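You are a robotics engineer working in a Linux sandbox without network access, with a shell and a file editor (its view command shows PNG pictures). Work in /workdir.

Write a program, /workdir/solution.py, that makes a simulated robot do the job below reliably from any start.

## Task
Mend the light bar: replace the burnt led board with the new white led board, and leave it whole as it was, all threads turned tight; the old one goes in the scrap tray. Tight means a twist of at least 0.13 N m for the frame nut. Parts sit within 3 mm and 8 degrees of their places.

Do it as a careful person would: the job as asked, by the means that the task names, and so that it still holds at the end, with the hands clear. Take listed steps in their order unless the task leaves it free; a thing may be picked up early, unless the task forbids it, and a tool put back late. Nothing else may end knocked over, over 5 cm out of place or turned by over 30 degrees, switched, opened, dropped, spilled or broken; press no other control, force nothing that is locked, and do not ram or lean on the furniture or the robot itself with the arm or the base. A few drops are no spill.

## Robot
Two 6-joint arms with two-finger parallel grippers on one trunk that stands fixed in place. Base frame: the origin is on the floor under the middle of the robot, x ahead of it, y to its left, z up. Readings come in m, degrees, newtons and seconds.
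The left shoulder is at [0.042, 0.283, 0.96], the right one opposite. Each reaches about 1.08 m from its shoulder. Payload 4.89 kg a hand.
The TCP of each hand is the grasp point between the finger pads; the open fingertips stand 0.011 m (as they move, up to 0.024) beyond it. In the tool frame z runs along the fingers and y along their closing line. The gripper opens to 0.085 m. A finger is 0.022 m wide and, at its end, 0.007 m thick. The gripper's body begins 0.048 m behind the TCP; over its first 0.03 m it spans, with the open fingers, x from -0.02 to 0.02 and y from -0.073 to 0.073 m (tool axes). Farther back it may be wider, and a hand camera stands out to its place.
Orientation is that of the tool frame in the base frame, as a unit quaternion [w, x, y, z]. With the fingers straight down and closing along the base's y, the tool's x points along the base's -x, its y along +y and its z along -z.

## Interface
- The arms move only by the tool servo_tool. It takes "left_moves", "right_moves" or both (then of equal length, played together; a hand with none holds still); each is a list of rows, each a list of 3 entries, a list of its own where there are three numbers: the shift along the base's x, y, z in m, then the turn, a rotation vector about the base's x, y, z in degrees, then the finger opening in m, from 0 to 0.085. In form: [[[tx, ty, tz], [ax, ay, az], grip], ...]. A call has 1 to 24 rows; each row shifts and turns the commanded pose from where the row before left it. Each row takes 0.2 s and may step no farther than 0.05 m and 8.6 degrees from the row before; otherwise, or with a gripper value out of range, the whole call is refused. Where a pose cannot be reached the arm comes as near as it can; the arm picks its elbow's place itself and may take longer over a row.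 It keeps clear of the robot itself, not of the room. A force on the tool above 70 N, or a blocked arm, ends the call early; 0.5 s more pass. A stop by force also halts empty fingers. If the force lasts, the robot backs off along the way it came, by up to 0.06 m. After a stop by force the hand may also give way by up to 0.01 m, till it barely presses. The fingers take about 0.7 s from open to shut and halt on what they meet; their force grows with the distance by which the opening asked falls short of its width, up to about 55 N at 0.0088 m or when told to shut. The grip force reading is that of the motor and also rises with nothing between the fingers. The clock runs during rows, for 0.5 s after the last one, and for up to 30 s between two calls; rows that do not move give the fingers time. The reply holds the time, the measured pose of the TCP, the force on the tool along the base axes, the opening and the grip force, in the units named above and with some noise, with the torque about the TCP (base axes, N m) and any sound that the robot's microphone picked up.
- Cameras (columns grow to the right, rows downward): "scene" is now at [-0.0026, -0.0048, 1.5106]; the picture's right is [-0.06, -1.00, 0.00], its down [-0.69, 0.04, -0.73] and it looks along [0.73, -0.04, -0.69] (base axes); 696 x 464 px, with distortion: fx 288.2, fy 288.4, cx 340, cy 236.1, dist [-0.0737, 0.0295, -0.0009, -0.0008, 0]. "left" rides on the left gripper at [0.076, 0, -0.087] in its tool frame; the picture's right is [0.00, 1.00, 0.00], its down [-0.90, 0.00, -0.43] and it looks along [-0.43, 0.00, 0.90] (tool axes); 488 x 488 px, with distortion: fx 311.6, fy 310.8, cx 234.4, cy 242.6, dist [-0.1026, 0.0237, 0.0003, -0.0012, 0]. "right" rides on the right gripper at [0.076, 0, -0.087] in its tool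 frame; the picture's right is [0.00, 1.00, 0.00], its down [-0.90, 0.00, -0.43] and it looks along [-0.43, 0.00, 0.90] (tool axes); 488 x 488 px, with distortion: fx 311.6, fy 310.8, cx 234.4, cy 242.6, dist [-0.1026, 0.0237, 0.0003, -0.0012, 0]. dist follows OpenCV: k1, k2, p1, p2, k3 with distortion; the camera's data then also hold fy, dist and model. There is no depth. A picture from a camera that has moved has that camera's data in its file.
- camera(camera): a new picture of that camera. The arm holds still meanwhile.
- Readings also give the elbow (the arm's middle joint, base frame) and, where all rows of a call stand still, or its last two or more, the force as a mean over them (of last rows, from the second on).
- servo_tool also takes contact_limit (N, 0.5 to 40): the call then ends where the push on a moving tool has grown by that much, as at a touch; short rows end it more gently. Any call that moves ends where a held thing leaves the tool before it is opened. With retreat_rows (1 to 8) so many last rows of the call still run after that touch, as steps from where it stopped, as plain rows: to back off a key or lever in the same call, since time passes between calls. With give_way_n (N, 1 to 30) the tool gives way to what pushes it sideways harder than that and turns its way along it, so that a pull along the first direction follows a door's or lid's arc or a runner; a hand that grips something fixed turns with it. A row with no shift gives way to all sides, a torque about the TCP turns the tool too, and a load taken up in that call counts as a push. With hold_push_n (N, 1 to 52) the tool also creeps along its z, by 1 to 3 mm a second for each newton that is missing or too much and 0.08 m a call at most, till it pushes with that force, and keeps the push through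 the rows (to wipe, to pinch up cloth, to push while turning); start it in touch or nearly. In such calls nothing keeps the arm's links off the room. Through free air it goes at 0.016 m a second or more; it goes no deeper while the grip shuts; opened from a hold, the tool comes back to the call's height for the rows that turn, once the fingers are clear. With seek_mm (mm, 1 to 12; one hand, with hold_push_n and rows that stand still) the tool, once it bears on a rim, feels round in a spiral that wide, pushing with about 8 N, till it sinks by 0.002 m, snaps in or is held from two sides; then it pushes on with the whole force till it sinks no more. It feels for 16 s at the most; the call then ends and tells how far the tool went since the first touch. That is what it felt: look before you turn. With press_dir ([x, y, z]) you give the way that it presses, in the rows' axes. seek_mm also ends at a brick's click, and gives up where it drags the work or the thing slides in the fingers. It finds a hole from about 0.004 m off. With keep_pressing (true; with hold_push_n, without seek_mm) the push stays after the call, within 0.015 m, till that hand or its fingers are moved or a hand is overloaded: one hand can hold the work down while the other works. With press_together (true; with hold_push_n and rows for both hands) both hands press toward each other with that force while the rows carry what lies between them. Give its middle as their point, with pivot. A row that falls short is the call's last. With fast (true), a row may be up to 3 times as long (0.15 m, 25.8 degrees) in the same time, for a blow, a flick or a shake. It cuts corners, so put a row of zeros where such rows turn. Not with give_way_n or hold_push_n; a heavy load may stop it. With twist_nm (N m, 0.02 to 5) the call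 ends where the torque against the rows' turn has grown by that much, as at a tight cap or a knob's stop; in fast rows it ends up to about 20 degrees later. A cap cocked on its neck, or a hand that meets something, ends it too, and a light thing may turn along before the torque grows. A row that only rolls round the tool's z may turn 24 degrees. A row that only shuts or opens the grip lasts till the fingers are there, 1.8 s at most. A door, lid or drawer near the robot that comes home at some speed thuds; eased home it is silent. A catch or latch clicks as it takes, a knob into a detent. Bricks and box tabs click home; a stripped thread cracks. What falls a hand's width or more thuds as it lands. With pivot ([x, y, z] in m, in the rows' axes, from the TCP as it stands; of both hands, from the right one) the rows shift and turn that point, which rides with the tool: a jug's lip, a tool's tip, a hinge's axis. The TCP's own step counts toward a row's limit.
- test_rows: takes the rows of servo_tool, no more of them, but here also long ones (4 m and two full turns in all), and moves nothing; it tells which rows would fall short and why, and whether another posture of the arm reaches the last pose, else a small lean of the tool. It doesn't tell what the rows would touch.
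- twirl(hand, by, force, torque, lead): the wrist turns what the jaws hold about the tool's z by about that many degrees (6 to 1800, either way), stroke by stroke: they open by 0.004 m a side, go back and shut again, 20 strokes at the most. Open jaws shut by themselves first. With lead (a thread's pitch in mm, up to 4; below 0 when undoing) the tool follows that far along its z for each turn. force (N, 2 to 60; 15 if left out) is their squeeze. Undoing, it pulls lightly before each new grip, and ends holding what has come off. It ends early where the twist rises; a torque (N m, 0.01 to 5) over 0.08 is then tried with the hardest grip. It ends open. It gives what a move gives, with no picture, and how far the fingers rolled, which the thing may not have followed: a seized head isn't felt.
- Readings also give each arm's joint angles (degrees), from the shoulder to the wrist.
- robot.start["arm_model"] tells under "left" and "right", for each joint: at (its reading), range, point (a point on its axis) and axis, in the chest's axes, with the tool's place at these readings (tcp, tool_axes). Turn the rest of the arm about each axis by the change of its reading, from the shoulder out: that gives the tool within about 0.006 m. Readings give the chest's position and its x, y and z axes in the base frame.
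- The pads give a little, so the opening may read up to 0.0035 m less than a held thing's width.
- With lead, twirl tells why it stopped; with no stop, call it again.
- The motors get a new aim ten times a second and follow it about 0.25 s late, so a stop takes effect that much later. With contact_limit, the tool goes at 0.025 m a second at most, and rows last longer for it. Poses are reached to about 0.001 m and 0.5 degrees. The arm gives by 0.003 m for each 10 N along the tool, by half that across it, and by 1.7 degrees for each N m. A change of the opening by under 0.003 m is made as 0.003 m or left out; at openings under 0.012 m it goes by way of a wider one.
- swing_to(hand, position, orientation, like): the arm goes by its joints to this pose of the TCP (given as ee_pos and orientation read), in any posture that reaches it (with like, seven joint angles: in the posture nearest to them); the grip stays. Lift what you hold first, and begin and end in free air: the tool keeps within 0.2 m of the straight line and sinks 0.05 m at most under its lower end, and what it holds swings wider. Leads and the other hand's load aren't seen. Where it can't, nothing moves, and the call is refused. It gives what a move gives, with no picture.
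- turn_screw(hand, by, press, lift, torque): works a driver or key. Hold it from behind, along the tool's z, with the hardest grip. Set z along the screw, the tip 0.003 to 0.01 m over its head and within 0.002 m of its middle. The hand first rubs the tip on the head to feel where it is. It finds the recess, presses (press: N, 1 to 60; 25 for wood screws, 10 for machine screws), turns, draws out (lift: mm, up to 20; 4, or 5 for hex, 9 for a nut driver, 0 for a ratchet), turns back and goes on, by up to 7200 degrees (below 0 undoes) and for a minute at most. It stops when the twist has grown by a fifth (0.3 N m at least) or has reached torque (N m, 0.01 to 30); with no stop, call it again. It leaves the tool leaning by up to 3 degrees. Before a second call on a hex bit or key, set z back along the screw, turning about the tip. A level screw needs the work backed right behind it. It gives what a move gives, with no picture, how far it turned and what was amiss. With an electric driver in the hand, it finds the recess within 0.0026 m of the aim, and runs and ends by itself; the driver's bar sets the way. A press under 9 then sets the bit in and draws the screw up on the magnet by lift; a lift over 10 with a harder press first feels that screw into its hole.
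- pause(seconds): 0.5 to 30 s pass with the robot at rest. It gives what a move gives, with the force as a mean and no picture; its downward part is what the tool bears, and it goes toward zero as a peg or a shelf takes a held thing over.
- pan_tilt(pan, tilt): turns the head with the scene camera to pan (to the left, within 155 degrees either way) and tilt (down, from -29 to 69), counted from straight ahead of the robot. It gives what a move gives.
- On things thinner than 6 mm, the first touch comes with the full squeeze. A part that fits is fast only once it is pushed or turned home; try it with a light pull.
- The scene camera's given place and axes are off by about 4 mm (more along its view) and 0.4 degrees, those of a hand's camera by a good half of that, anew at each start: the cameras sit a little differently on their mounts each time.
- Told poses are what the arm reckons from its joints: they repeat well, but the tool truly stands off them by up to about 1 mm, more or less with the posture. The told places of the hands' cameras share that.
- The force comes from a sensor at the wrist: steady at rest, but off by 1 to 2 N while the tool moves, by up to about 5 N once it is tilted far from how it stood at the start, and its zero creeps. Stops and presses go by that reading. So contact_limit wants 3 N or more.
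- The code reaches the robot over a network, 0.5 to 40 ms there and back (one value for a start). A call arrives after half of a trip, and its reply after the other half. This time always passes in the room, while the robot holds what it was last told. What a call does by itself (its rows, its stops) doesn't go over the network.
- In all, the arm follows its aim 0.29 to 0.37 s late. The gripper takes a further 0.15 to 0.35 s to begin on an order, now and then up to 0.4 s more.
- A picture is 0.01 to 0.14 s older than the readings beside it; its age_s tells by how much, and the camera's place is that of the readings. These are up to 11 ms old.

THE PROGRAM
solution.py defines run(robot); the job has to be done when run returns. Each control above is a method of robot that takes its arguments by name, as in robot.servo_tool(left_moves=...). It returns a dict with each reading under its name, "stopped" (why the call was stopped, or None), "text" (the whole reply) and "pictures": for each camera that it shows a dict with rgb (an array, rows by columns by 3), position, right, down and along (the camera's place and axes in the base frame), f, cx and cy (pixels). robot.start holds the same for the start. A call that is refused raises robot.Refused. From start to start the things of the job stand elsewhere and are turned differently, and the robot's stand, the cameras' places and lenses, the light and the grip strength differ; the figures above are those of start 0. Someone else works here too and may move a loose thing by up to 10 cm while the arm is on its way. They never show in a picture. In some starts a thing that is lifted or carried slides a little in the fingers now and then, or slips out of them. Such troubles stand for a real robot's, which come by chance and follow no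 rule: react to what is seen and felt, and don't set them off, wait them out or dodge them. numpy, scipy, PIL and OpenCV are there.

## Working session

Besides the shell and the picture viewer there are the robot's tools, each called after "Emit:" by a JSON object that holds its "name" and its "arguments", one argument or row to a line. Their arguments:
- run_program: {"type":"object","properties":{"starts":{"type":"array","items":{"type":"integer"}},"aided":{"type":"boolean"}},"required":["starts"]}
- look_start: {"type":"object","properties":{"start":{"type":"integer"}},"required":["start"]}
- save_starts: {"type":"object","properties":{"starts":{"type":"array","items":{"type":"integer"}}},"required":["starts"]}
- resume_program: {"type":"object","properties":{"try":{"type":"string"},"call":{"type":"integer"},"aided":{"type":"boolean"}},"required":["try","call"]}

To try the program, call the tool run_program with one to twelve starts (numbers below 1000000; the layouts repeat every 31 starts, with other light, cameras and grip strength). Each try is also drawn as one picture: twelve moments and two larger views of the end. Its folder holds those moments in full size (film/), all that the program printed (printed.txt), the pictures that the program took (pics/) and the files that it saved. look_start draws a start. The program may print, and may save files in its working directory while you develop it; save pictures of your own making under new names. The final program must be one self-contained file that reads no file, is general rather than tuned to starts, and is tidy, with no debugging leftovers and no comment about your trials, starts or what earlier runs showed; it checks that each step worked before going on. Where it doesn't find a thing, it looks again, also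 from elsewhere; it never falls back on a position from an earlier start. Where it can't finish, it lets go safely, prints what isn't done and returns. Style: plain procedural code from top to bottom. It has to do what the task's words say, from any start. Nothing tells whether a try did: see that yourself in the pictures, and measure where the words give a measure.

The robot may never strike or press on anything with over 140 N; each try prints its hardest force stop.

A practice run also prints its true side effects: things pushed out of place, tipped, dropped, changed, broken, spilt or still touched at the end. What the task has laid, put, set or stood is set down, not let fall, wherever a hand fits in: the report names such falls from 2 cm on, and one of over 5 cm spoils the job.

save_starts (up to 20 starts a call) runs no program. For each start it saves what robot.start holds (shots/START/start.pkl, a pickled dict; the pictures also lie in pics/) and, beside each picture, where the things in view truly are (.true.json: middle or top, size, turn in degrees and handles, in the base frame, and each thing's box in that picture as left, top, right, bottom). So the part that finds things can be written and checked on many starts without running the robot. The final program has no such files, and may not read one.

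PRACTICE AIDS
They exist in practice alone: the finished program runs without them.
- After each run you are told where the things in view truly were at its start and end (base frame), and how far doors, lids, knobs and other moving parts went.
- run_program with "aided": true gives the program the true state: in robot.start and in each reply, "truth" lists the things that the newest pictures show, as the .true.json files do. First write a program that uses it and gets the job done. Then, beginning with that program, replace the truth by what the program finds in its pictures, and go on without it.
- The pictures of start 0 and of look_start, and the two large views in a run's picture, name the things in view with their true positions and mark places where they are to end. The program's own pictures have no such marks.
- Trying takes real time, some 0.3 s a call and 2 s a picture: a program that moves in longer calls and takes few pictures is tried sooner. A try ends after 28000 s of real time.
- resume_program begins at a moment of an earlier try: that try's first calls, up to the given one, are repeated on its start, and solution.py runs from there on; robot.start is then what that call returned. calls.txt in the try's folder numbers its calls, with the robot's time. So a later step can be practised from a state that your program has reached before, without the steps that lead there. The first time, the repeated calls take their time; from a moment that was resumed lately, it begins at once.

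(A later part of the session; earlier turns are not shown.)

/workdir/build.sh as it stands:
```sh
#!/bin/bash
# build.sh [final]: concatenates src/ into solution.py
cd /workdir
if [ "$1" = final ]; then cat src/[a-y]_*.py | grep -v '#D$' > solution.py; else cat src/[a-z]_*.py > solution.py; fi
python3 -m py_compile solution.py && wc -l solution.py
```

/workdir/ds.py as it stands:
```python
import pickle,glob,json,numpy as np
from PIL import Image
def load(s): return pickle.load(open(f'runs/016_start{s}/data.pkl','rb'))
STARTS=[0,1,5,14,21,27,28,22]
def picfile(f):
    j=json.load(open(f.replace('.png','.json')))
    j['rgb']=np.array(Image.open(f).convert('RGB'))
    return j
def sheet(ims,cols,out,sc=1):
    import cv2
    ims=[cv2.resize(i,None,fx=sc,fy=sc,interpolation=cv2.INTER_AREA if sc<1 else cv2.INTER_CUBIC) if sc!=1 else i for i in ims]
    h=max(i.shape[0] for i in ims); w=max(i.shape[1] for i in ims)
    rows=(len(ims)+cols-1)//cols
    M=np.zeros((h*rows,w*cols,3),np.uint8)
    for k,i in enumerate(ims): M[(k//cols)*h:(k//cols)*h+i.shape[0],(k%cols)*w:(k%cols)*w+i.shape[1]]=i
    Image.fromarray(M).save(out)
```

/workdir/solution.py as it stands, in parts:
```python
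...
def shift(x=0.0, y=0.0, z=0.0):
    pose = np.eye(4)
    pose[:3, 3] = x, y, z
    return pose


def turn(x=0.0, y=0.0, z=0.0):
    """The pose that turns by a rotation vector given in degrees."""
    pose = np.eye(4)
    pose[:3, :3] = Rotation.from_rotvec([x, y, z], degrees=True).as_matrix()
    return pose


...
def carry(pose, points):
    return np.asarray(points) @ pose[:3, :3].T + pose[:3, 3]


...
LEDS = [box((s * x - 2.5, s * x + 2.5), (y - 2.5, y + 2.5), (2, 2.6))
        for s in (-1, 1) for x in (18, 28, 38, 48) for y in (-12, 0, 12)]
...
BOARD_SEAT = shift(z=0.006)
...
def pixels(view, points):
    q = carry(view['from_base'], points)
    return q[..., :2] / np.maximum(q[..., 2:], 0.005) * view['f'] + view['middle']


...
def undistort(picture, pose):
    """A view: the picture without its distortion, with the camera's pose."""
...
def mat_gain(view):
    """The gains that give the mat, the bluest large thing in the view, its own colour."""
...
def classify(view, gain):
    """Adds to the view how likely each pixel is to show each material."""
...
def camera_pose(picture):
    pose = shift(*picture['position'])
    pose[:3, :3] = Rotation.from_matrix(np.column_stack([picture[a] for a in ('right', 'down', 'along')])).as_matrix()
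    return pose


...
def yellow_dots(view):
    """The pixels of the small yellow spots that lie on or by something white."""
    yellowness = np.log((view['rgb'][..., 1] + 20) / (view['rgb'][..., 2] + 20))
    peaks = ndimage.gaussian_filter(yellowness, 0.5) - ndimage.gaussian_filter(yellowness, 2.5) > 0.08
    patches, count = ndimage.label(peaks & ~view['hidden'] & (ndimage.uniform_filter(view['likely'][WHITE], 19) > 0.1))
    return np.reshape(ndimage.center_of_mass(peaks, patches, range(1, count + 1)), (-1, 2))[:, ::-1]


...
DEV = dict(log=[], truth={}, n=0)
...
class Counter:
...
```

```bash
cd /workdir && cat > lint.py <<'EOF'
import ast,re,collections,builtins
src=open('/workdir/solution.py').read(); t=ast.parse(src)
uses=collections.Counter(n.id for n in ast.walk(t) if isinstance(n,ast.Name) and isinstance(n.ctx,ast.Load))
top=[]
for n in t.body:
    if isinstance(n,ast.FunctionDef): top.append(n.name)
    elif isinstance(n,ast.Assign): top+=[x.id for tg in n.targets for x in ast.walk(tg) if isinstance(x,ast.Name)]
    elif isinstance(n,(ast.Import,ast.ImportFrom)): top+=[a.asname or a.name for a in n.names]
print('unused top-level:',[n for n in top if not uses[n]])
for f in t.body:
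    if isinstance(f,ast.FunctionDef):
        st={n.id for n in ast.walk(f) if isinstance(n,ast.Name) and isinstance(n.ctx,ast.Store)}|{a.arg for a in f.args.args}
        ld={n.id for n in ast.walk(f) if isinstance(n,ast.Name) and isinstance(n.ctx,ast.Load)}
        if st-ld-{'_'}: print(f.name,'unused',st-ld-{'_'})
        if st&set(top): print(f.name,'shadows',st&set(top))
allst={n.id for n in ast.walk(t) if isinstance(n,ast.Name) and isinstance(n.ctx,ast.Store)}|{a.arg for n in ast.walk(t) if isinstance(n,(ast.FunctionDef,ast.Lambda)) for a in n.args.args+[x for x in (n.args.vararg,n.args.kwarg) if x]}|{n.name for n in ast.walk(t) if isinstance(n,(ast.FunctionDef,ast.ExceptHandler)) and n.name}
print('undefined:',[u for u in uses if u not in allst and u not in top and not hasattr(builtins,u)])
print('long:',[i+1 for i,l in enumerate(src.split('\n')) if len(l)>120],'leftovers:',re.findall(r'dev|DEV|open\(|truth|pickle|#D|TODO|trial|layout',src))
EOF
./build.sh final; python3 lint.py; sed -n "/^def nut_holds/,/^# ---/p" solution.py; cp solution.py final_b.py; md5sum solution.py
```

```text
1391 solution.py
unused top-level: ['run']
undefined: []
long: [] leftovers: []
def nut_holds(name, angle):
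    """Ways to put the fingers round a dropped nut, near this heading and on bare mat first."""
    nut = STATE['places'][name]
    view = look_over(*nut[:2, 3], 0.12)
    fingers = [(MAT, box((-13, 13), (s * 15, s * 31), [-8])) for s in (-1, 1)]
    holds = [level(nut @ MIDDLE, (angle + more + 90) % 180 - 90) @ shift(aside / 1000)
             for more in (0, 90, 25, -25, 65, -65) for aside in (0, 3.5, -3.5, 7, -7)]
    holds.sort(key=lambda hold: max(clutter(view, name, fingers, hold), 0.01))
    return holds if beside_bar(nut) is None else [beside_bar(nut)] + holds


def stand_up(name):
    """Sees to it that the nut stands free on its foot: takes a dropped one to a clear place and tips it up there."""
    width, ground, blocked = NUT_PART['width'], None, STATE['blocked']
    for _ in range(14):
        nut = STATE['places'][name]
        if tilt(nut) < 30 and beside_bar(nut) is None and not (blocked and nut[2, 3] < STATE['mat'] + 0.01):
            return
        if ground is None:
            print(f'The {name} does not stand free.')
            ground = free_place(name, STATE['bar'] @ shift(0.24, 0.1), PARTS['frame']['room'])
        lying = 30 < tilt(nut) < 150
        foot_side = np.degrees(np.arctan2(-nut[1, 2], -nut[0, 2])) if lying else 60
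        if gap(nut, ground) < 0.04 and abs(foot_side - 60) < 25:
            hand, lean = 'left', tilt(nut) - 60 if lying else 30
            start = shift(*(nut @ HEAD)[:2, 3], STATE['mat'] + 0.011) @ turn(z=foot_side) @ pinch(width, lean)
            end = level(ground, 130) @ pinch(width, -60)
        else:
            middle = nut_holds(name, foot_side)[len(blocked)]
            pairs = [(middle @ pinch(width, lean), level(ground, heading(middle) + spin) @ pinch(width, lean))
                     for spin in (60 - foot_side, 0) for lean in (0, 10, -10, 20, -20)]
            hand, (start, end) = easiest([(each, pair, pair) for pair in pairs for each in HANDS])
        grip = inverse(nut) @ start
        goal = end @ inverse(grip)
        if approach(hand, name, nut, grip) and lift(hand, name):
            blocked.clear()
            lay_down(hand, raised(goal, STATE['mat'] - lowest(name, goal)))
    raise RuntimeError(f'the {name} could not be stood up')


# ---------------------------------------------------------------- the steps of the job
8f9078e3582540d43e193ececd6ad5b9  solution.py
```

Emit:
{"name": "run_program", "arguments": {
  "starts": [5012,5013,5014,5015,5016,5017,5018,5019,5020,5021,5022,5023]
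}}

```text
start 5012: the program ran to its end; ended at 1244 s after 513 calls; force stops 0; side effects: none; picture: runs/045_start5012/film.png
truly, at the start (base frame, m): white led board middle [0.692, -0.232, 0.772], turned -107.0 degrees; opal diffuser middle [0.82, 0.04, 0.791], turned -90.0 degrees; clamp frame middle [0.82, 0.04, 0.788], turned -90.0 degrees; frame nut middle [0.82, 0.126, 0.803], turned -90.0 degrees; frame nut middle [0.82, -0.046, 0.803], turned -90.0 degrees; lightbar scrap top [0.822, -0.215, 0.764], turned -90.0 degrees; scrap tray middle [0.822, -0.215, 0.773], turned -90.0 degrees; light bar board middle [0.775, 0.04, 0.759], turned -90.0 degrees
truly, at the end (base frame, m): opal diffuser middle [0.819, 0.04, 0.791], turned -90.0 degrees; clamp frame middle [0.818, 0.04, 0.788], turned -90.0 degrees; frame nut middle [0.819, 0.127, 0.803], turned 107.0 degrees; frame nut middle [0.819, -0.045, 0.803], turned 113.0 degrees; burnt led board middle [0.822, -0.214, 0.771], turned -90.0 degrees; lightbar scrap top [0.822, -0.215, 0.764], turned -90.0 degrees
truly, parts that move: near light head turns from -20 (shut) to 30 (open) degrees: 0 at the start, 0 to 0 on the way, 0 at the end; near light switch turns from -12 (shut) to 12 (open) degrees: 12 at the start, 12 to 12 on the way, 12 at the end; near dimmer dial turns from -120 (shut) to 120 (open) degrees: 0 at the start, 0 to 0 on the way, 0 at the end; touch panel turns from 21 (shut) to 50 (open) degrees: 20.7 at the start, 20.7 to 20.7 on the way, 20.7 at the end
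The frame is not in the fingers.
The left nut is tight: 0.27 N m.
The right nut is tight: 0.27 N m.
The light bar is mended.

start 5013: the program ran to its end; ended at 1269 s after 504 calls; force stops 0; side effects: none; picture: runs/045_start5013/film.png
truly, at the start (base frame, m): white led board middle [0.634, -0.11, 0.769], turned 89.0 degrees; opal diffuser middle [0.77, 0.19, 0.791], turned -90.0 degrees; clamp frame middle [0.77, 0.19, 0.788], turned -90.0 degrees; frame nut middle [0.77, 0.276, 0.803], turned -90.0 degrees; frame nut middle [0.77, 0.104, 0.803], turned -90.0 degrees; lightbar scrap top [0.772, -0.065, 0.764], turned -90.0 degrees; scrap tray middle [0.772, -0.065, 0.773], turned -90.0 degrees; stylus middle [0.916, -0.2, 0.753], turned -78.0 degrees; light bar board middle [0.725, 0.19, 0.759], turned -90.0 degrees; light bar housing middle [0.77, 0.19, 0.779], turned -90.0 degrees; right clamp knob middle [0.918, -0.498, 0.822], turned to 0.0 degrees (shut 0.0, open 120.0)
truly, at the end (base frame, m): opal diffuser middle [0.768, 0.189, 0.791], turned -90.0 degrees; clamp frame middle [0.769, 0.19, 0.788], turned -90.0 degrees; frame nut middle [0.769, 0.276, 0.803], turned 108.0 degrees; frame nut middle [0.769, 0.104, 0.803], turned 66.0 degrees; burnt led board middle [0.771, -0.065, 0.771], turned -90.0 degrees; lightbar scrap top [0.772, -0.065, 0.764], turned -90.0 degrees
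truly, parts that move: right clamp knob turns from 0 (shut) to 120 (open) degrees: 0 at the start, 0 to 0 on the way, 0 at the end; near dimmer dial turns from -120 (shut) to 120 (open) degrees: 0 at the start, 0 to 0 on the way, 0 at the end; near light head turns from -20 (shut) to 30 (open) degrees: 0 at the start, 0 to 0 on the way, 0 at the end; near light switch turns from -12 (shut) to 12 (open) degrees: 12 at the start, 12 to 12 on the way, 12 at the end
The left nut is tight: 0.30 N m.
The right nut is tight: 0.24 N m.
The light bar is mended.

start 5014: the program ran to its end; ended at 1244 s after 517 calls; force stops 0; side effects: none; picture: runs/045_start5014/film.png
truly, at the start (base frame, m): white led board middle [0.777, -0.116, 0.773], turned 104.0 degrees; opal diffuser middle [0.87, 0.09, 0.791], turned -90.0 degrees; clamp frame middle [0.87, 0.09, 0.788], turned -90.0 degrees; frame nut middle [0.87, 0.176, 0.803], turned -90.0 degrees; frame nut middle [0.87, 0.004, 0.803], turned -90.0 degrees; lightbar scrap top [0.872, -0.165, 0.764], turned -90.0 degrees; scrap tray middle [0.872, -0.165, 0.773], turned -90.0 degrees; light bar board middle [0.825, 0.09, 0.759], turned -90.0 degrees; light bar housing middle [0.87, 0.09, 0.779], turned -90.0 degrees
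truly, at the end (base frame, m): opal diffuser middle [0.869, 0.09, 0.791], turned -90.0 degrees; clamp frame middle [0.869, 0.09, 0.788], turned -90.0 degrees; frame nut middle [0.87, 0.176, 0.803], turned 110.0 degrees; frame nut middle [0.869, 0.004, 0.803], turned 99.0 degrees; burnt led board middle [0.871, -0.165, 0.771], turned -90.0 degrees; lightbar scrap top [0.872, -0.165, 0.764], turned -90.0 degrees
truly, parts that move: near light head turns from -20 (shut) to 30 (open) degrees: 0 at the start, 0 to 0 on the way, 0 at the end; near light switch turns from -12 (shut) to 12 (open) degrees: 12 at the start, 12 to 12 on the way, 12 at the end; near dimmer dial turns from -120 (shut) to 120 (open) degrees: 0 at the start, 0 to 0 on the way, 0 at the end; touch panel turns from 21 (shut) to 50 (open) degrees: 20.7 at the start, 20.7 to 20.7 on the way, 20.7 at the end
The diffuser is not in the fingers.
The left nut is tight: 0.27 N m.
The right nut is tight: 0.25 N m.
The light bar is mended.

start 5015: the program ran to its end; ended at 1218 s after 500 calls; force stops 0; side effects: none; picture: runs/045_start5015/film.png
truly, at the start (base frame, m): white led board middle [0.638, -0.215, 0.768], turned -89.0 degrees; opal diffuser middle [0.77, 0.14, 0.791], turned -90.0 degrees; clamp frame middle [0.77, 0.14, 0.788], turned -90.0 degrees; frame nut middle [0.77, 0.226, 0.803], turned -90.0 degrees; frame nut middle [0.77, 0.054, 0.803], turned -90.0 degrees; lightbar scrap top [0.761, -0.095, 0.764], turned 93.0 degrees; scrap tray middle [0.761, -0.095, 0.773], turned 93.0 degrees; light bar board middle [0.725, 0.14, 0.759], turned -90.0 degrees; light bar housing middle [0.77, 0.14, 0.779], turned -90.0 degrees
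truly, at the end (base frame, m): opal diffuser middle [0.77, 0.14, 0.791], turned -91.0 degrees; clamp frame middle [0.77, 0.14, 0.788], turned -91.0 degrees; frame nut middle [0.771, 0.226, 0.803], turned 111.0 degrees; frame nut middle [0.769, 0.054, 0.803], turned 107.0 degrees; burnt led board middle [0.761, -0.095, 0.771], turned -87.0 degrees; lightbar scrap top [0.761, -0.095, 0.764], turned 93.0 degrees
truly, parts that move: near dimmer dial turns from -120 (shut) to 120 (open) degrees: 0 at the start, 0 to 0 on the way, 0 at the end; near light head turns from -20 (shut) to 30 (open) degrees: 0 at the start, 0 to 0 on the way, 0 at the end; near light switch turns from -12 (shut) to 12 (open) degrees: 12 at the start, 12 to 12 on the way, 12 at the end; right clamp knob turns from 0 (shut) to 120 (open) degrees: 0 at the start, 0 to 0 on the way, 0 at the end
The left nut is tight: 0.24 N m.
The right nut is tight: 0.26 N m.
The light bar is mended.

start 5016: the program ran to its end; ended at 1212 s after 495 calls; force stops 0; side effects: none; picture: runs/045_start5016/film.png
truly, at the start (base frame, m): white led board middle [0.796, 0.009, 0.771], turned 77.0 degrees; opal diffuser middle [0.92, 0.19, 0.791], turned -90.0 degrees; clamp frame middle [0.92, 0.19, 0.788], turned -90.0 degrees; frame nut middle [0.92, 0.276, 0.803], turned -90.0 degrees; frame nut middle [0.92, 0.104, 0.803], turned -90.0 degrees; lightbar scrap top [0.922, -0.065, 0.764], turned -90.0 degrees; light bar board middle [0.875, 0.19, 0.759], turned -90.0 degrees; light bar housing middle [0.92, 0.19, 0.779], turned -90.0 degrees; scrap tray middle [0.922, -0.065, 0.773], turned -90.0 degrees
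truly, at the end (base frame, m): opal diffuser middle [0.919, 0.19, 0.791], turned -90.0 degrees; clamp frame middle [0.919, 0.19, 0.788], turned -90.0 degrees; frame nut middle [0.919, 0.276, 0.803], turned 121.0 degrees; frame nut middle [0.919, 0.104, 0.803], turned 110.0 degrees; burnt led board middle [0.921, -0.066, 0.771], turned -90.0 degrees; lightbar scrap top [0.922, -0.065, 0.764], turned -90.0 degrees
truly, parts that move: near dimmer dial turns from -120 (shut) to 120 (open) degrees: 0 at the start, 0 to 0 on the way, 0 at the end; near light head turns from -20 (shut) to 30 (open) degrees: 0 at the start, 0 to 0 on the way, 0 at the end; near light switch turns from -12 (shut) to 12 (open) degrees: 12 at the start, 12 to 12 on the way, 12 at the end
The left nut is tight: 0.24 N m.
The right nut is tight: 0.27 N m.
The light bar is mended.

start 5017: the program ran to its end; ended at 1480 s after 611 calls; force stops 0; side effects: none; picture: runs/045_start5017/film.png
truly, at the start (base frame, m): white led board middle [0.81, -0.015, 0.773], turned 88.0 degrees; opal diffuser middle [0.92, 0.19, 0.791], turned -90.0 degrees; clamp frame middle [0.92, 0.19, 0.788], turned -90.0 degrees; frame nut middle [0.92, 0.276, 0.803], turned -90.0 degrees; frame nut middle [0.92, 0.104, 0.803], turned -90.0 degrees; lightbar scrap top [0.922, -0.065, 0.764], turned -90.0 degrees
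truly, at the end (base frame, m): opal diffuser middle [0.92, 0.189, 0.791], turned -90.0 degrees; clamp frame middle [0.919, 0.188, 0.788], turned -90.0 degrees; frame nut middle [0.919, 0.275, 0.803], turned -21.0 degrees; frame nut middle [0.919, 0.103, 0.803], turned -163.0 degrees; burnt led board middle [0.922, -0.065, 0.771], turned -90.0 degrees; lightbar scrap top [0.922, -0.065, 0.764], turned -90.0 degrees
truly, parts that move: near dimmer dial turns from -120 (shut) to 120 (open) degrees: 0 at the start, 0 to 0 on the way, 0 at the end; near light switch turns from -12 (shut) to 12 (open) degrees: 12 at the start, 12 to 12 on the way, 12 at the end; near light head turns from -20 (shut) to 30 (open) degrees: 0 at the start, 0 to 0 on the way, 0 at the end
The left nut is not in the fingers.
The left nut does not stand free.
The left nut is tight: 0.27 N m.
The right nut is tight: 0.26 N m.
The light bar is mended.

start 5018: the program ran to its end; ended at 1262 s after 500 calls; force stops 0; side effects: none; picture: runs/045_start5018/film.png
truly, at the start (base frame, m): white led board middle [0.767, -0.22, 0.775], turned -90.0 degrees; opal diffuser middle [0.87, 0.04, 0.791], turned -90.0 degrees; clamp frame middle [0.87, 0.04, 0.788], turned -90.0 degrees; frame nut middle [0.87, 0.126, 0.803], turned -90.0 degrees; frame nut middle [0.87, -0.046, 0.803], turned -90.0 degrees; lightbar scrap top [0.849, -0.186, 0.764], turned -93.0 degrees; scrap tray middle [0.849, -0.186, 0.773], turned -93.0 degrees
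truly, at the end (base frame, m): opal diffuser middle [0.869, 0.04, 0.791], turned -90.0 degrees; clamp frame middle [0.869, 0.04, 0.788], turned -90.0 degrees; frame nut middle [0.869, 0.127, 0.803], turned 118.0 degrees; frame nut middle [0.869, -0.045, 0.803], turned 115.0 degrees; burnt led board middle [0.849, -0.186, 0.771], turned -92.0 degrees; lightbar scrap top [0.849, -0.186, 0.764], turned -93.0 degrees
truly, parts that move: near light head turns from -20 (shut) to 30 (open) degrees: 0 at the start, 0 to 0 on the way, 0 at the end; near light switch turns from -12 (shut) to 12 (open) degrees: 12 at the start, 12 to 12 on the way, 12 at the end; near dimmer dial turns from -120 (shut) to 120 (open) degrees: 0 at the start, 0 to 0 on the way, 0 at the end
The left nut is tight: 0.29 N m.
The right nut is tight: 0.24 N m.
The light bar is mended.

start 5019: the program ran to its end; ended at 1324 s after 556 calls; force stops 0; side effects: none; picture: runs/045_start5019/film.png
truly, at the start (base frame, m): white led board middle [0.707, -0.174, 0.773], turned -73.0 degrees; opal diffuser middle [0.82, 0.14, 0.791], turned -90.0 degrees; clamp frame middle [0.82, 0.14, 0.788], turned -90.0 degrees; frame nut middle [0.82, 0.226, 0.803], turned -90.0 degrees; frame nut middle [0.82, 0.054, 0.803], turned -90.0 degrees; lightbar scrap top [0.822, -0.115, 0.764], turned -90.0 degrees; light bar board middle [0.775, 0.14, 0.759], turned -90.0 degrees; scrap tray middle [0.822, -0.115, 0.773], turned -90.0 degrees; light bar housing middle [0.82, 0.14, 0.779], turned -90.0 degrees
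truly, at the end (base frame, m): opal diffuser middle [0.819, 0.139, 0.791], turned -90.0 degrees; clamp frame middle [0.819, 0.139, 0.788], turned -90.0 degrees; frame nut middle [0.82, 0.225, 0.803], turned 109.0 degrees; frame nut middle [0.819, 0.053, 0.803], turned -152.0 degrees; burnt led board middle [0.822, -0.115, 0.771], turned -90.0 degrees; lightbar scrap top [0.822, -0.115, 0.764], turned -90.0 degrees
truly, parts that move: near dimmer dial turns from -120 (shut) to 120 (open) degrees: 0 at the start, 0 to 0 on the way, 0 at the end; near light head turns from -20 (shut) to 30 (open) degrees: 0 at the start, 0 to 0 on the way, 0 at the end; near light switch turns from -12 (shut) to 12 (open) degrees: 12 at the start, 12 to 12 on the way, 12 at the end; right clamp knob turns from 0 (shut) to 120 (open) degrees: 0 at the start, 0 to 0 on the way, 0 at the end
The frame is not in the fingers.
The left nut is tight: 0.29 N m.
The right nut is tight: 0.24 N m.
The light bar is mended.

start 5020: the program ran to its end; ended at 1303 s after 507 calls; force stops 0; side effects: none; picture: runs/045_start5020/film.png
truly, at the start (base frame, m): white led board middle [0.767, -0.27, 0.775], turned -90.0 degrees; opal diffuser middle [0.87, -0.01, 0.791], turned -90.0 degrees; clamp frame middle [0.87, -0.01, 0.788], turned -90.0 degrees; frame nut middle [0.87, 0.076, 0.803], turned -90.0 degrees; frame nut middle [0.87, -0.096, 0.803], turned -90.0 degrees; lightbar scrap top [0.872, -0.265, 0.764], turned -90.0 degrees; scrap tray middle [0.872, -0.265, 0.773], turned -90.0 degrees
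truly, at the end (base frame, m): opal diffuser middle [0.87, -0.012, 0.791], turned -91.0 degrees; clamp frame middle [0.87, -0.013, 0.788], turned -91.0 degrees; frame nut middle [0.871, 0.074, 0.803], turned 18.0 degrees; frame nut middle [0.87, -0.098, 0.803], turned 115.0 degrees; burnt led board middle [0.872, -0.265, 0.771], turned -90.0 degrees; lightbar scrap top [0.872, -0.265, 0.764], turned -90.0 degrees
truly, parts that move: near light switch turns from -12 (shut) to 12 (open) degrees: 12 at the start, 12 to 12 on the way, 12 at the end; near dimmer dial turns from -120 (shut) to 120 (open) degrees: 0 at the start, 0 to 0 on the way, 0 at the end; near light head turns from -20 (shut) to 30 (open) degrees: 0 at the start, 0 to 0 on the way, 0 at the end; touch panel turns from 21 (shut) to 50 (open) degrees: 20.7 at the start, 20.7 to 20.7 on the way, 20.7 at the end
The left nut is tight: 0.25 N m.
The right nut is tight: 0.26 N m.
The light bar is mended.

start 5021: the program ran to its end; ended at 1215 s after 497 calls; force stops 0; side effects: none; picture: runs/045_start5021/film.png
truly, at the start (base frame, m): white led board middle [0.767, -0.27, 0.775], turned -90.0 degrees; opal diffuser middle [0.87, -0.01, 0.791], turned -90.0 degrees; clamp frame middle [0.87, -0.01, 0.788], turned -90.0 degrees; frame nut middle [0.87, 0.076, 0.803], turned -90.0 degrees; frame nut middle [0.87, -0.096, 0.803], turned -90.0 degrees; lightbar scrap top [0.872, -0.265, 0.764], turned -90.0 degrees; light bar board middle [0.825, -0.01, 0.759], turned -90.0 degrees; light bar housing middle [0.87, -0.01, 0.779], turned -90.0 degrees
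truly, at the end (base frame, m): opal diffuser middle [0.869, -0.009, 0.791], turned -90.0 degrees; clamp frame middle [0.868, -0.009, 0.788], turned -90.0 degrees; frame nut middle [0.869, 0.076, 0.803], turned 119.0 degrees; frame nut middle [0.869, -0.096, 0.803], turned 116.0 degrees; burnt led board middle [0.872, -0.265, 0.771], turned -89.0 degrees; lightbar scrap top [0.872, -0.265, 0.764], turned -90.0 degrees
truly, parts that move: near light head turns from -20 (shut) to 30 (open) degrees: 0 at the start, 0 to 0 on the way, 0 at the end; near light switch turns from -12 (shut) to 12 (open) degrees: 12 at the start, 12 to 12 on the way, 12 at the end; near dimmer dial turns from -120 (shut) to 120 (open) degrees: 0 at the start, 0 to 0 on the way, 0 at the end; touch panel turns from 21 (shut) to 50 (open) degrees: 20.7 at the start, 20.7 to 20.7 on the way, 20.7 at the end
The left nut is tight: 0.24 N m.
The right nut is tight: 0.25 N m.
The light bar is mended.

start 5022: the program ran to its end; ended at 1212 s after 499 calls; force stops 0; side effects: none; picture: runs/045_start5022/film.png
truly, at the start (base frame, m): white led board middle [0.717, -0.17, 0.775], turned -90.0 degrees; opal diffuser middle [0.82, 0.09, 0.791], turned -90.0 degrees; clamp frame middle [0.82, 0.09, 0.788], turned -90.0 degrees; frame nut middle [0.82, 0.176, 0.803], turned -90.0 degrees; frame nut middle [0.82, 0.004, 0.803], turned -90.0 degrees; lightbar scrap top [0.822, -0.165, 0.764], turned -90.0 degrees; light bar board middle [0.775, 0.09, 0.759], turned -90.0 degrees; light bar housing middle [0.82, 0.09, 0.779], turned -90.0 degrees; light bar leaflet middle [0.976, 0.09, 0.883], turned -90.0 degrees; scrap tray middle [0.822, -0.165, 0.773],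 turned -90.0 degrees; sticky notes middle [0.97, 0.36, 0.755], turned -97.0 degrees
truly, at the end (base frame, m): opal diffuser middle [0.82, 0.089, 0.791], turned -90.0 degrees; clamp frame middle [0.82, 0.089, 0.788], turned -90.0 degrees; frame nut middle [0.821, 0.176, 0.803], turned 112.0 degrees; frame nut middle [0.819, 0.004, 0.803], turned 117.0 degrees; burnt led board middle [0.822, -0.165, 0.771], turned -90.0 degrees; lightbar scrap top [0.822, -0.165, 0.764], turned -90.0 degrees
truly, parts that move: near dimmer dial turns from -120 (shut) to 120 (open) degrees: 0 at the start, 0 to 0 on the way, 0 at the end; near light head turns from -20 (shut) to 30 (open) degrees: 0 at the start, 0 to 0 on the way, 0 at the end; near light switch turns from -12 (shut) to 12 (open) degrees: 12 at the start, 12 to 12 on the way, 12 at the end; touch panel turns from 21 (shut) to 50 (open) degrees: 20.7 at the start, 20.7 to 20.7 on the way, 20.7 at the end
The left nut is tight: 0.27 N m.
The right nut is tight: 0.27 N m.
The light bar is mended.

start 5023: the program ran to its end; ended at 1237 s after 503 calls; force stops 0; side effects: none; picture: runs/045_start5023/film.png
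truly, at the start (base frame, m): white led board middle [0.659, -0.134, 0.772], turned -71.0 degrees; opal diffuser middle [0.77, 0.04, 0.791], turned -90.0 degrees; clamp frame middle [0.77, 0.04, 0.788], turned -90.0 degrees; frame nut middle [0.77, 0.126, 0.803], turned -90.0 degrees; frame nut middle [0.77, -0.046, 0.803], turned -90.0 degrees; lightbar scrap top [0.772, -0.215, 0.764], turned -90.0 degrees; scrap tray middle [0.772, -0.215, 0.773], turned -90.0 degrees; light bar board middle [0.725, 0.04, 0.759], turned -90.0 degrees; light bar housing middle [0.77, 0.04, 0.779], turned -90.0 degrees; sticky notes middle [0.92, 0.31, 0.755], turned -97.0 degrees; mug middle [0.93, 0.45, 0.797], turned -30.0 degrees
truly, at the end (base frame, m): opal diffuser middle [0.77, 0.041, 0.791], turned -90.0 degrees; clamp frame middle [0.77, 0.042, 0.788], turned -91.0 degrees; frame nut middle [0.771, 0.127, 0.803], turned 123.0 degrees; frame nut middle [0.769, -0.045, 0.803], turned 129.0 degrees; burnt led board middle [0.772, -0.216, 0.771], turned -90.0 degrees; lightbar scrap top [0.772, -0.215, 0.764], turned -90.0 degrees
truly, parts that move: near dimmer dial turns from -120 (shut) to 120 (open) degrees: 0 at the start, 0 to 0 on the way, 0 at the end; near light head turns from -20 (shut) to 30 (open) degrees: 0 at the start, 0 to 0 on the way, 0 at the end; near light switch turns from -12 (shut) to 12 (open) degrees: 12 at the start, 12 to 12 on the way, 12 at the end; touch panel turns from 21 (shut) to 50 (open) degrees: 20.7 at the start, 20.7 to 20.7 on the way, 20.7 at the end
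The left nut is tight: 0.26 N m.
The right nut is tight: 0.24 N m.
The light bar is mended.
```

```bash
cd /workdir; md5sum solution.py final_b.py; cat > chk.py <<'EOF'
from rv import *
import rv,sys,json
rv.dev=lambda *a:None
run_,bars=sys.argv[1],json.loads(sys.argv[2]); cells=[]
def top(v,T,half=(0.115,0.042),z=0.0,px=0.00105):
    x,y=np.meshgrid(np.arange(half[0],-half[0],-px),np.arange(-half[1],half[1],px))
    uv=np.float32(pixels(v,carry(T,np.dstack([x,y,np.full_like(x,z)]))))
    return (255*(cv2.remap(v['rgb'],uv,None,cv2.INTER_LINEAR).clip(0,255)/255)**.8).astype(np.uint8)
for st,(bx,by,tx,ty) in bars.items():
    fs=sorted([f for f in glob.glob(f'runs/{run_}_start{st}/pics/*.png') if 'scene' not in f],key=lambda f:int(os.path.basename(f).split('_')[0]))
    B=shift(bx,by,.76)@turn(z=90); load=lambda f:(lambda p:classify(v:=undistort(p,camera_pose(p)),mat_gain(v)))(picfile(f))
    best=None
    for f in fs[len(fs)//2:-8]:
        v=load(f); leds=carry(B@BOARD_SEAT,np.array([l.mean(0) for l in LEDS])); d=yellow_dots(v)
        if len(d)>10:
            n=(KDTree(d).query(pixels(v,leds))[0]<5).sum()
            if best is None or n>=max(best[0],14): best=(n,v)
    row=[top(best[1],B,z=.008),top(load(fs[-2]),B,z=.04),top(load(fs[-1]),shift(tx,ty,.76)@turn(z=90),z=.008)]
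    im=np.ascontiguousarray(np.hstack(row)); cv2.putText(im,st,(2,12),0,.45,(0,255,0),1); cells.append(np.pad(im,((0,4),(0,8),(0,0))))
h=(len(cells)+1)//2
while len(cells)<2*h: cells.append(np.zeros_like(cells[0]))
cv2.imwrite('o.png',np.hstack([np.vstack(cells[:h]),np.vstack(cells[h:])])[...,::-1])
EOF
python3 chk.py 045 '{"5012":[0.82,0.04,0.822,-0.215],"5013":[0.77,0.19,0.772,-0.065],"5014":[0.87,0.09,0.872,-0.165],"5015":[0.77,0.14,0.761,-0.095],"5016":[0.92,0.19,0.922,-0.065],"5017":[0.92,0.19,0.922,-0.065],"5018":[0.87,0.04,0.849,-0.186],"5019":[0.82,0.14,0.822,-0.115],"5020":[0.87,-0.01,0.872,-0.265],"5021":[0.87,-0.01,0.872,-0.265],"5022":[0.82,0.09,0.822,-0.165],"5023":[0.77,0.04,0.772,-0.215]}'
```

```text
8f9078e3582540d43e193ececd6ad5b9  solution.py
8f9078e3582540d43e193ececd6ad5b9  final_b.py
```

View /workdir/o.png

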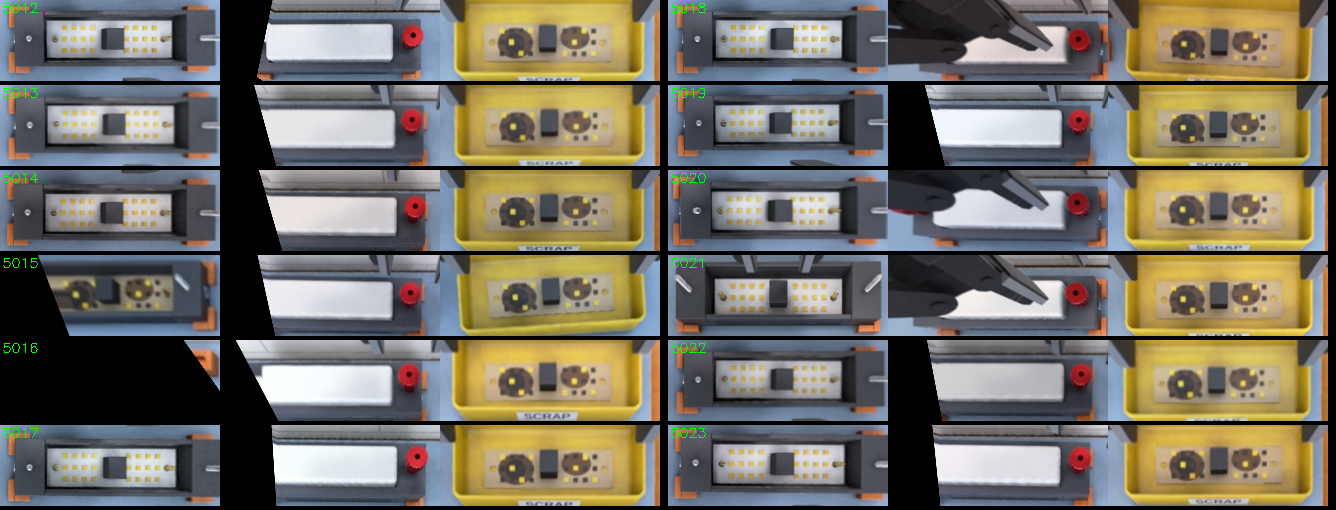

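```bash
cd /workdir && md5sum solution.py final_b.py && cat chk.py && ls runs/045_start5015/pics | wc -l && cat runs/045_start5015/printed.txt && cat runs/045_start5016/printed.txt
```

```text
8f9078e3582540d43e193ececd6ad5b9  solution.py
8f9078e3582540d43e193ececd6ad5b9  final_b.py
from rv import *
import rv,sys,json
rv.dev=lambda *a:None
run_,bars=sys.argv[1],json.loads(sys.argv[2]); cells=[]
def top(v,T,half=(0.115,0.042),z=0.0,px=0.00105):
    x,y=np.meshgrid(np.arange(half[0],-half[0],-px),np.arange(-half[1],half[1],px))
    uv=np.float32(pixels(v,carry(T,np.dstack([x,y,np.full_like(x,z)]))))
    return (255*(cv2.remap(v['rgb'],uv,None,cv2.INTER_LINEAR).clip(0,255)/255)**.8).astype(np.uint8)
for st,(bx,by,tx,ty) in bars.items():
    fs=sorted([f for f in glob.glob(f'runs/{run_}_start{st}/pics/*.png') if 'scene' not in f],key=lambda f:int(os.path.basename(f).split('_')[0]))
    B=shift(bx,by,.76)@turn(z=90); load=lambda f:(lambda p:classify(v:=undistort(p,camera_pose(p)),mat_gain(v)))(picfile(f))
    best=None
    for f in fs[len(fs)//2:-8]:
        v=load(f); leds=carry(B@BOARD_SEAT,np.array([l.mean(0) for l in LEDS])); d=yellow_dots(v)
        if len(d)>10:
            n=(KDTree(d).query(pixels(v,leds))[0]<5).sum()
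            if best is None or n>=max(best[0],14): best=(n,v)
    row=[top(best[1],B,z=.008),top(load(fs[-2]),B,z=.04),top(load(fs[-1]),shift(tx,ty,.76)@turn(z=90),z=.008)]
    im=np.ascontiguousarray(np.hstack(row)); cv2.putText(im,st,(2,12),0,.45,(0,255,0),1); cells.append(np.pad(im,((0,4),(0,8),(0,0))))
h=(len(cells)+1)//2
while len(cells)<2*h: cells.append(np.zeros_like(cells[0]))
cv2.imwrite('o.png',np.hstack([np.vstack(cells[:h]),np.vstack(cells[h:])])[...,::-1])
118
The left nut is tight: 0.24 N m.
The right nut is tight: 0.26 N m.
The light bar is mended.
The left nut is tight: 0.24 N m.
The right nut is tight: 0.27 N m.
The light bar is mended.
```

```bash
cd /workdir && ls runs/045_start5015/pics | grep png | tr '\n' ' '; echo; ls runs/045_start5016/pics | grep png | tr '\n' ' '; echo; cat rv.py
```

```text
000_left.png 000_right.png 000_scene.png 003_scene.png 006_left.png 011_right.png 016_left.png 020_left.png 025_right.png 030_left.png 034_left.png 121_left.png 125_left.png 132_left.png 136_left.png 139_left.png 215_left.png 218_left.png 226_left.png 229_left.png 232_left.png 238_left.png 241_left.png 245_left.png 252_left.png 255_left.png 258_left.png 265_left.png 268_left.png 275_left.png 280_right.png 284_left.png 290_left.png 294_left.png 301_left.png 304_left.png 307_left.png 313_left.png 317_left.png 324_left.png 327_left.png 330_left.png 336_left.png 340_left.png 347_left.png 350_left.png 353_left.png 359_left.png 363_left.png 370_left.png 373_left.png 379_left.png 382_left.png 459_left.png 462_left.png 468_left.png 471_left.png 546_left.png 550_right.png 
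000_left.png 000_right.png 000_scene.png 004_scene.png 008_left.png 013_right.png 018_left.png 022_left.png 027_right.png 032_left.png 036_left.png 122_left.png 126_left.png 133_left.png 136_left.png 140_left.png 216_left.png 219_left.png 227_left.png 230_left.png 233_left.png 239_left.png 243_left.png 250_left.png 253_left.png 256_left.png 263_left.png 266_left.png 273_left.png 278_right.png 282_left.png 288_left.png 292_left.png 299_left.png 302_left.png 305_left.png 311_left.png 315_left.png 322_left.png 325_left.png 328_left.png 334_left.png 338_left.png 345_left.png 348_left.png 351_left.png 357_left.png 361_left.png 368_left.png 371_left.png 377_left.png 380_left.png 455_left.png 459_left.png 465_left.png 468_left.png 542_left.png 546_right.png 
"""Replays views of a try offline: from rv import *; S=Try('runs/017_start1'); v=S.view(n)"""
import glob,os,re,pickle,json
from ds import sheet,picfile
for f in sorted(glob.glob('/workdir/src/[a-y]_*.py')): exec(open(f).read())
_src=open('/workdir/src/z_dev.py').read(); exec(_src[:_src.index('class Counter')])
np.set_printoptions(precision=2,suppress=True,linewidth=170)
def dev(*a): print(' '.join(_f(x) for x in a))
class Try:
    def __init__(s,d):
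        s.d=d; s.shots=pickle.load(open(d+'/shots.pkl','rb'))
        fs=[f for f in sorted(glob.glob(d+'/pics/*.png'),key=lambda f:int(os.path.basename(f).split('_')[0])) if not os.path.basename(f).startswith('000') and 'scene' not in f]
        s.files=dict(zip(sorted(s.shots),fs))
    def view(s,n):
        x=s.shots[n]; p=picfile(s.files[n])
        v=undistort(p,camera_pose(p) if x['mount'] is None else x['tool']@x['mount']); v['frame']=v['hidden']
        v=hiding(v,gripper(x['opening']),x['tool']); classify(v,mat_gain(v) if x['gain'] is None else x['gain'])
        STATE.update(bar=x['bar'],view=v,places=dict(x['places']),reply={}); DEV['truth']=x['truth']
        if x['bar'] is not None: STATE['mat']=x['bar'][2,3]
        return v
def overlay(v,shape,T,reach=3,sc=2,crop=True):
    im=(255*(v['rgb']/255)**.7).astype(np.uint8); im=cv2.resize(im,None,fx=sc,fy=sc,interpolation=cv2.INTER_CUBIC)
    P,n,m=edge_points(v,shape,T); uv=pixels(v,carry(T,P))
    if len(P)==0: return im
    o,c=find_edges(v,uv,n,m,reach)
    for p,nn,oo,cc in zip(uv,n,o,c):
        q=tuple(np.round((p+.5)*sc-.5).astype(int)); col=(0,255,0) if cc>.3 and abs(oo)<1.3 else (255,0,255) if cc>.3 else (0,0,255)
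        cv2.circle(im,q,1,col,-1)
    if crop:
        a=np.maximum((uv.min(0)-15)*sc,0).astype(int); b=((uv.max(0)+15)*sc).astype(int); im=im[a[1]:b[1],a[0]:b[0]]
    return im
PAL=np.array([(90,140,255),(0,0,0),(255,255,255),(255,0,0),(255,255,0),(255,128,0),(170,140,90)],np.float32)
def classes(v):
    L=v['likely'][:7]; return (np.einsum('kij,kc->ijc',L,PAL)+(1-L.sum(0))[...,None]*[0,200,0]).clip(0,255).astype(np.uint8)
fmt=_f
```

```bash
cd /workdir && python3 - <<'E'
import cv2,numpy as np
rows=[]
for st,ns in (('5015',(304,307,313)),('5016',(302,305,311))):
    r=[]
    for n in ns:
        im=cv2.imread(f'runs/045_start{st}/pics/{n:03d}_left.png'); im=(255*(im/255)**.8).astype(np.uint8)
        cv2.putText(im,f'{st} {n}',(4,16),0,.6,(0,255,0),2); r.append(im)
    rows.append(np.hstack(r))
cv2.imwrite('o.png',np.vstack(rows))
E
```

```text
(no output)
```

View /workdir/o.png

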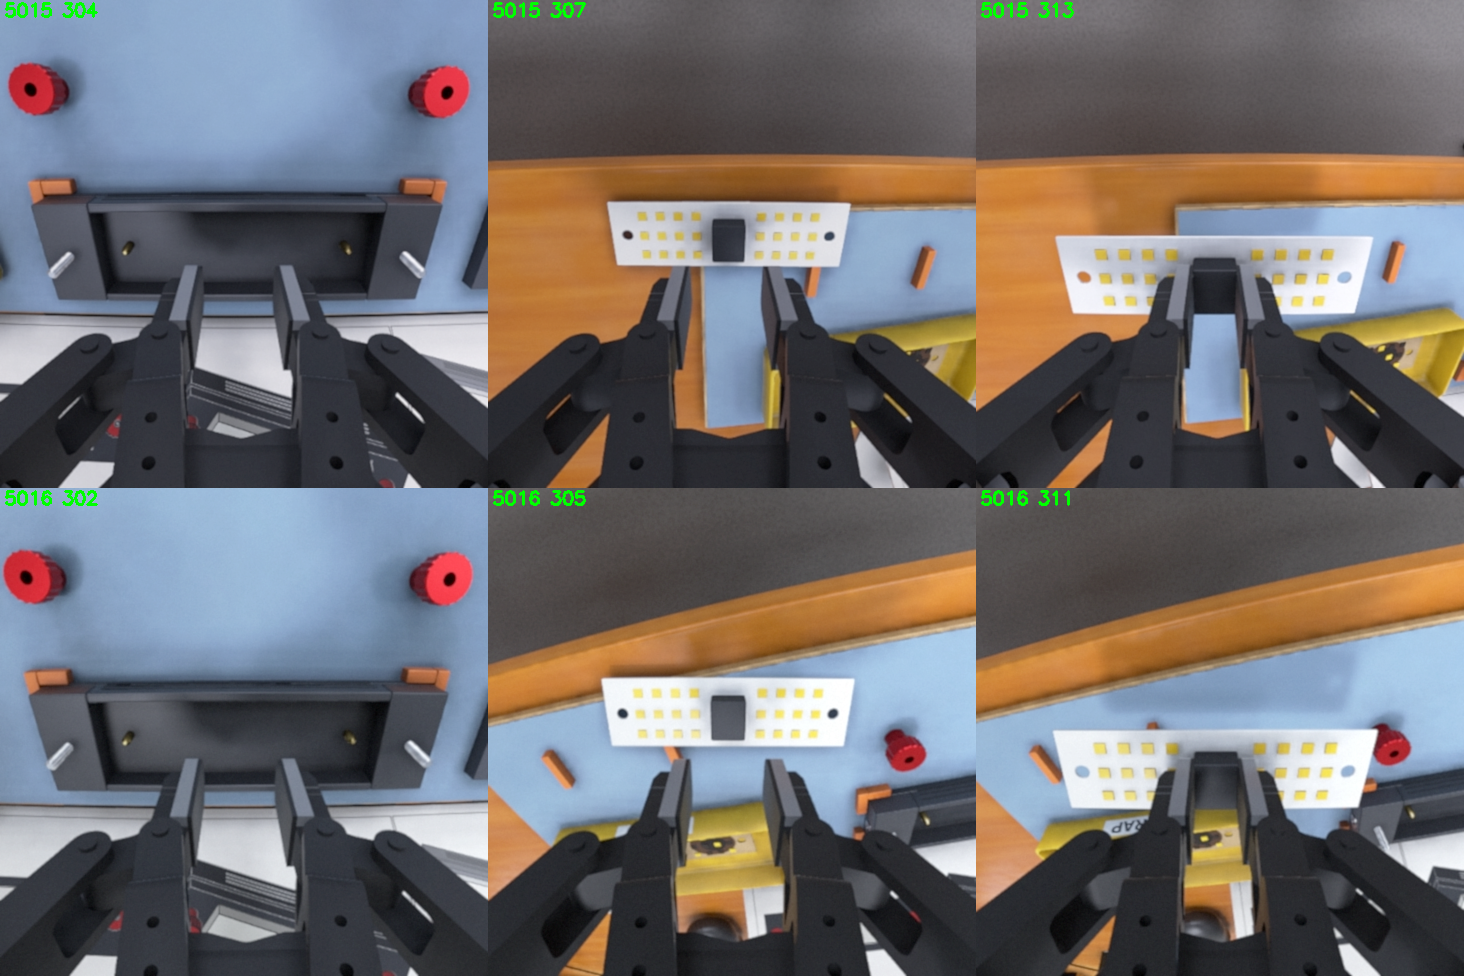

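```bash
cd /workdir && python3 - <<'E'
import cv2,numpy as np
rows=[]
for st,ns in (('5015',(317,324,327)),('5016',(315,322,325))):
    r=[]
    for n in ns:
        im=cv2.imread(f'runs/045_start{st}/pics/{n:03d}_left.png'); im=(255*(im/255)**.8).astype(np.uint8)
        cv2.putText(im,f'{st} {n}',(4,16),0,.6,(0,255,0),2); r.append(im)
    rows.append(np.hstack(r))
cv2.imwrite('o.png',np.vstack(rows))
E
```

```text
(no output)
```

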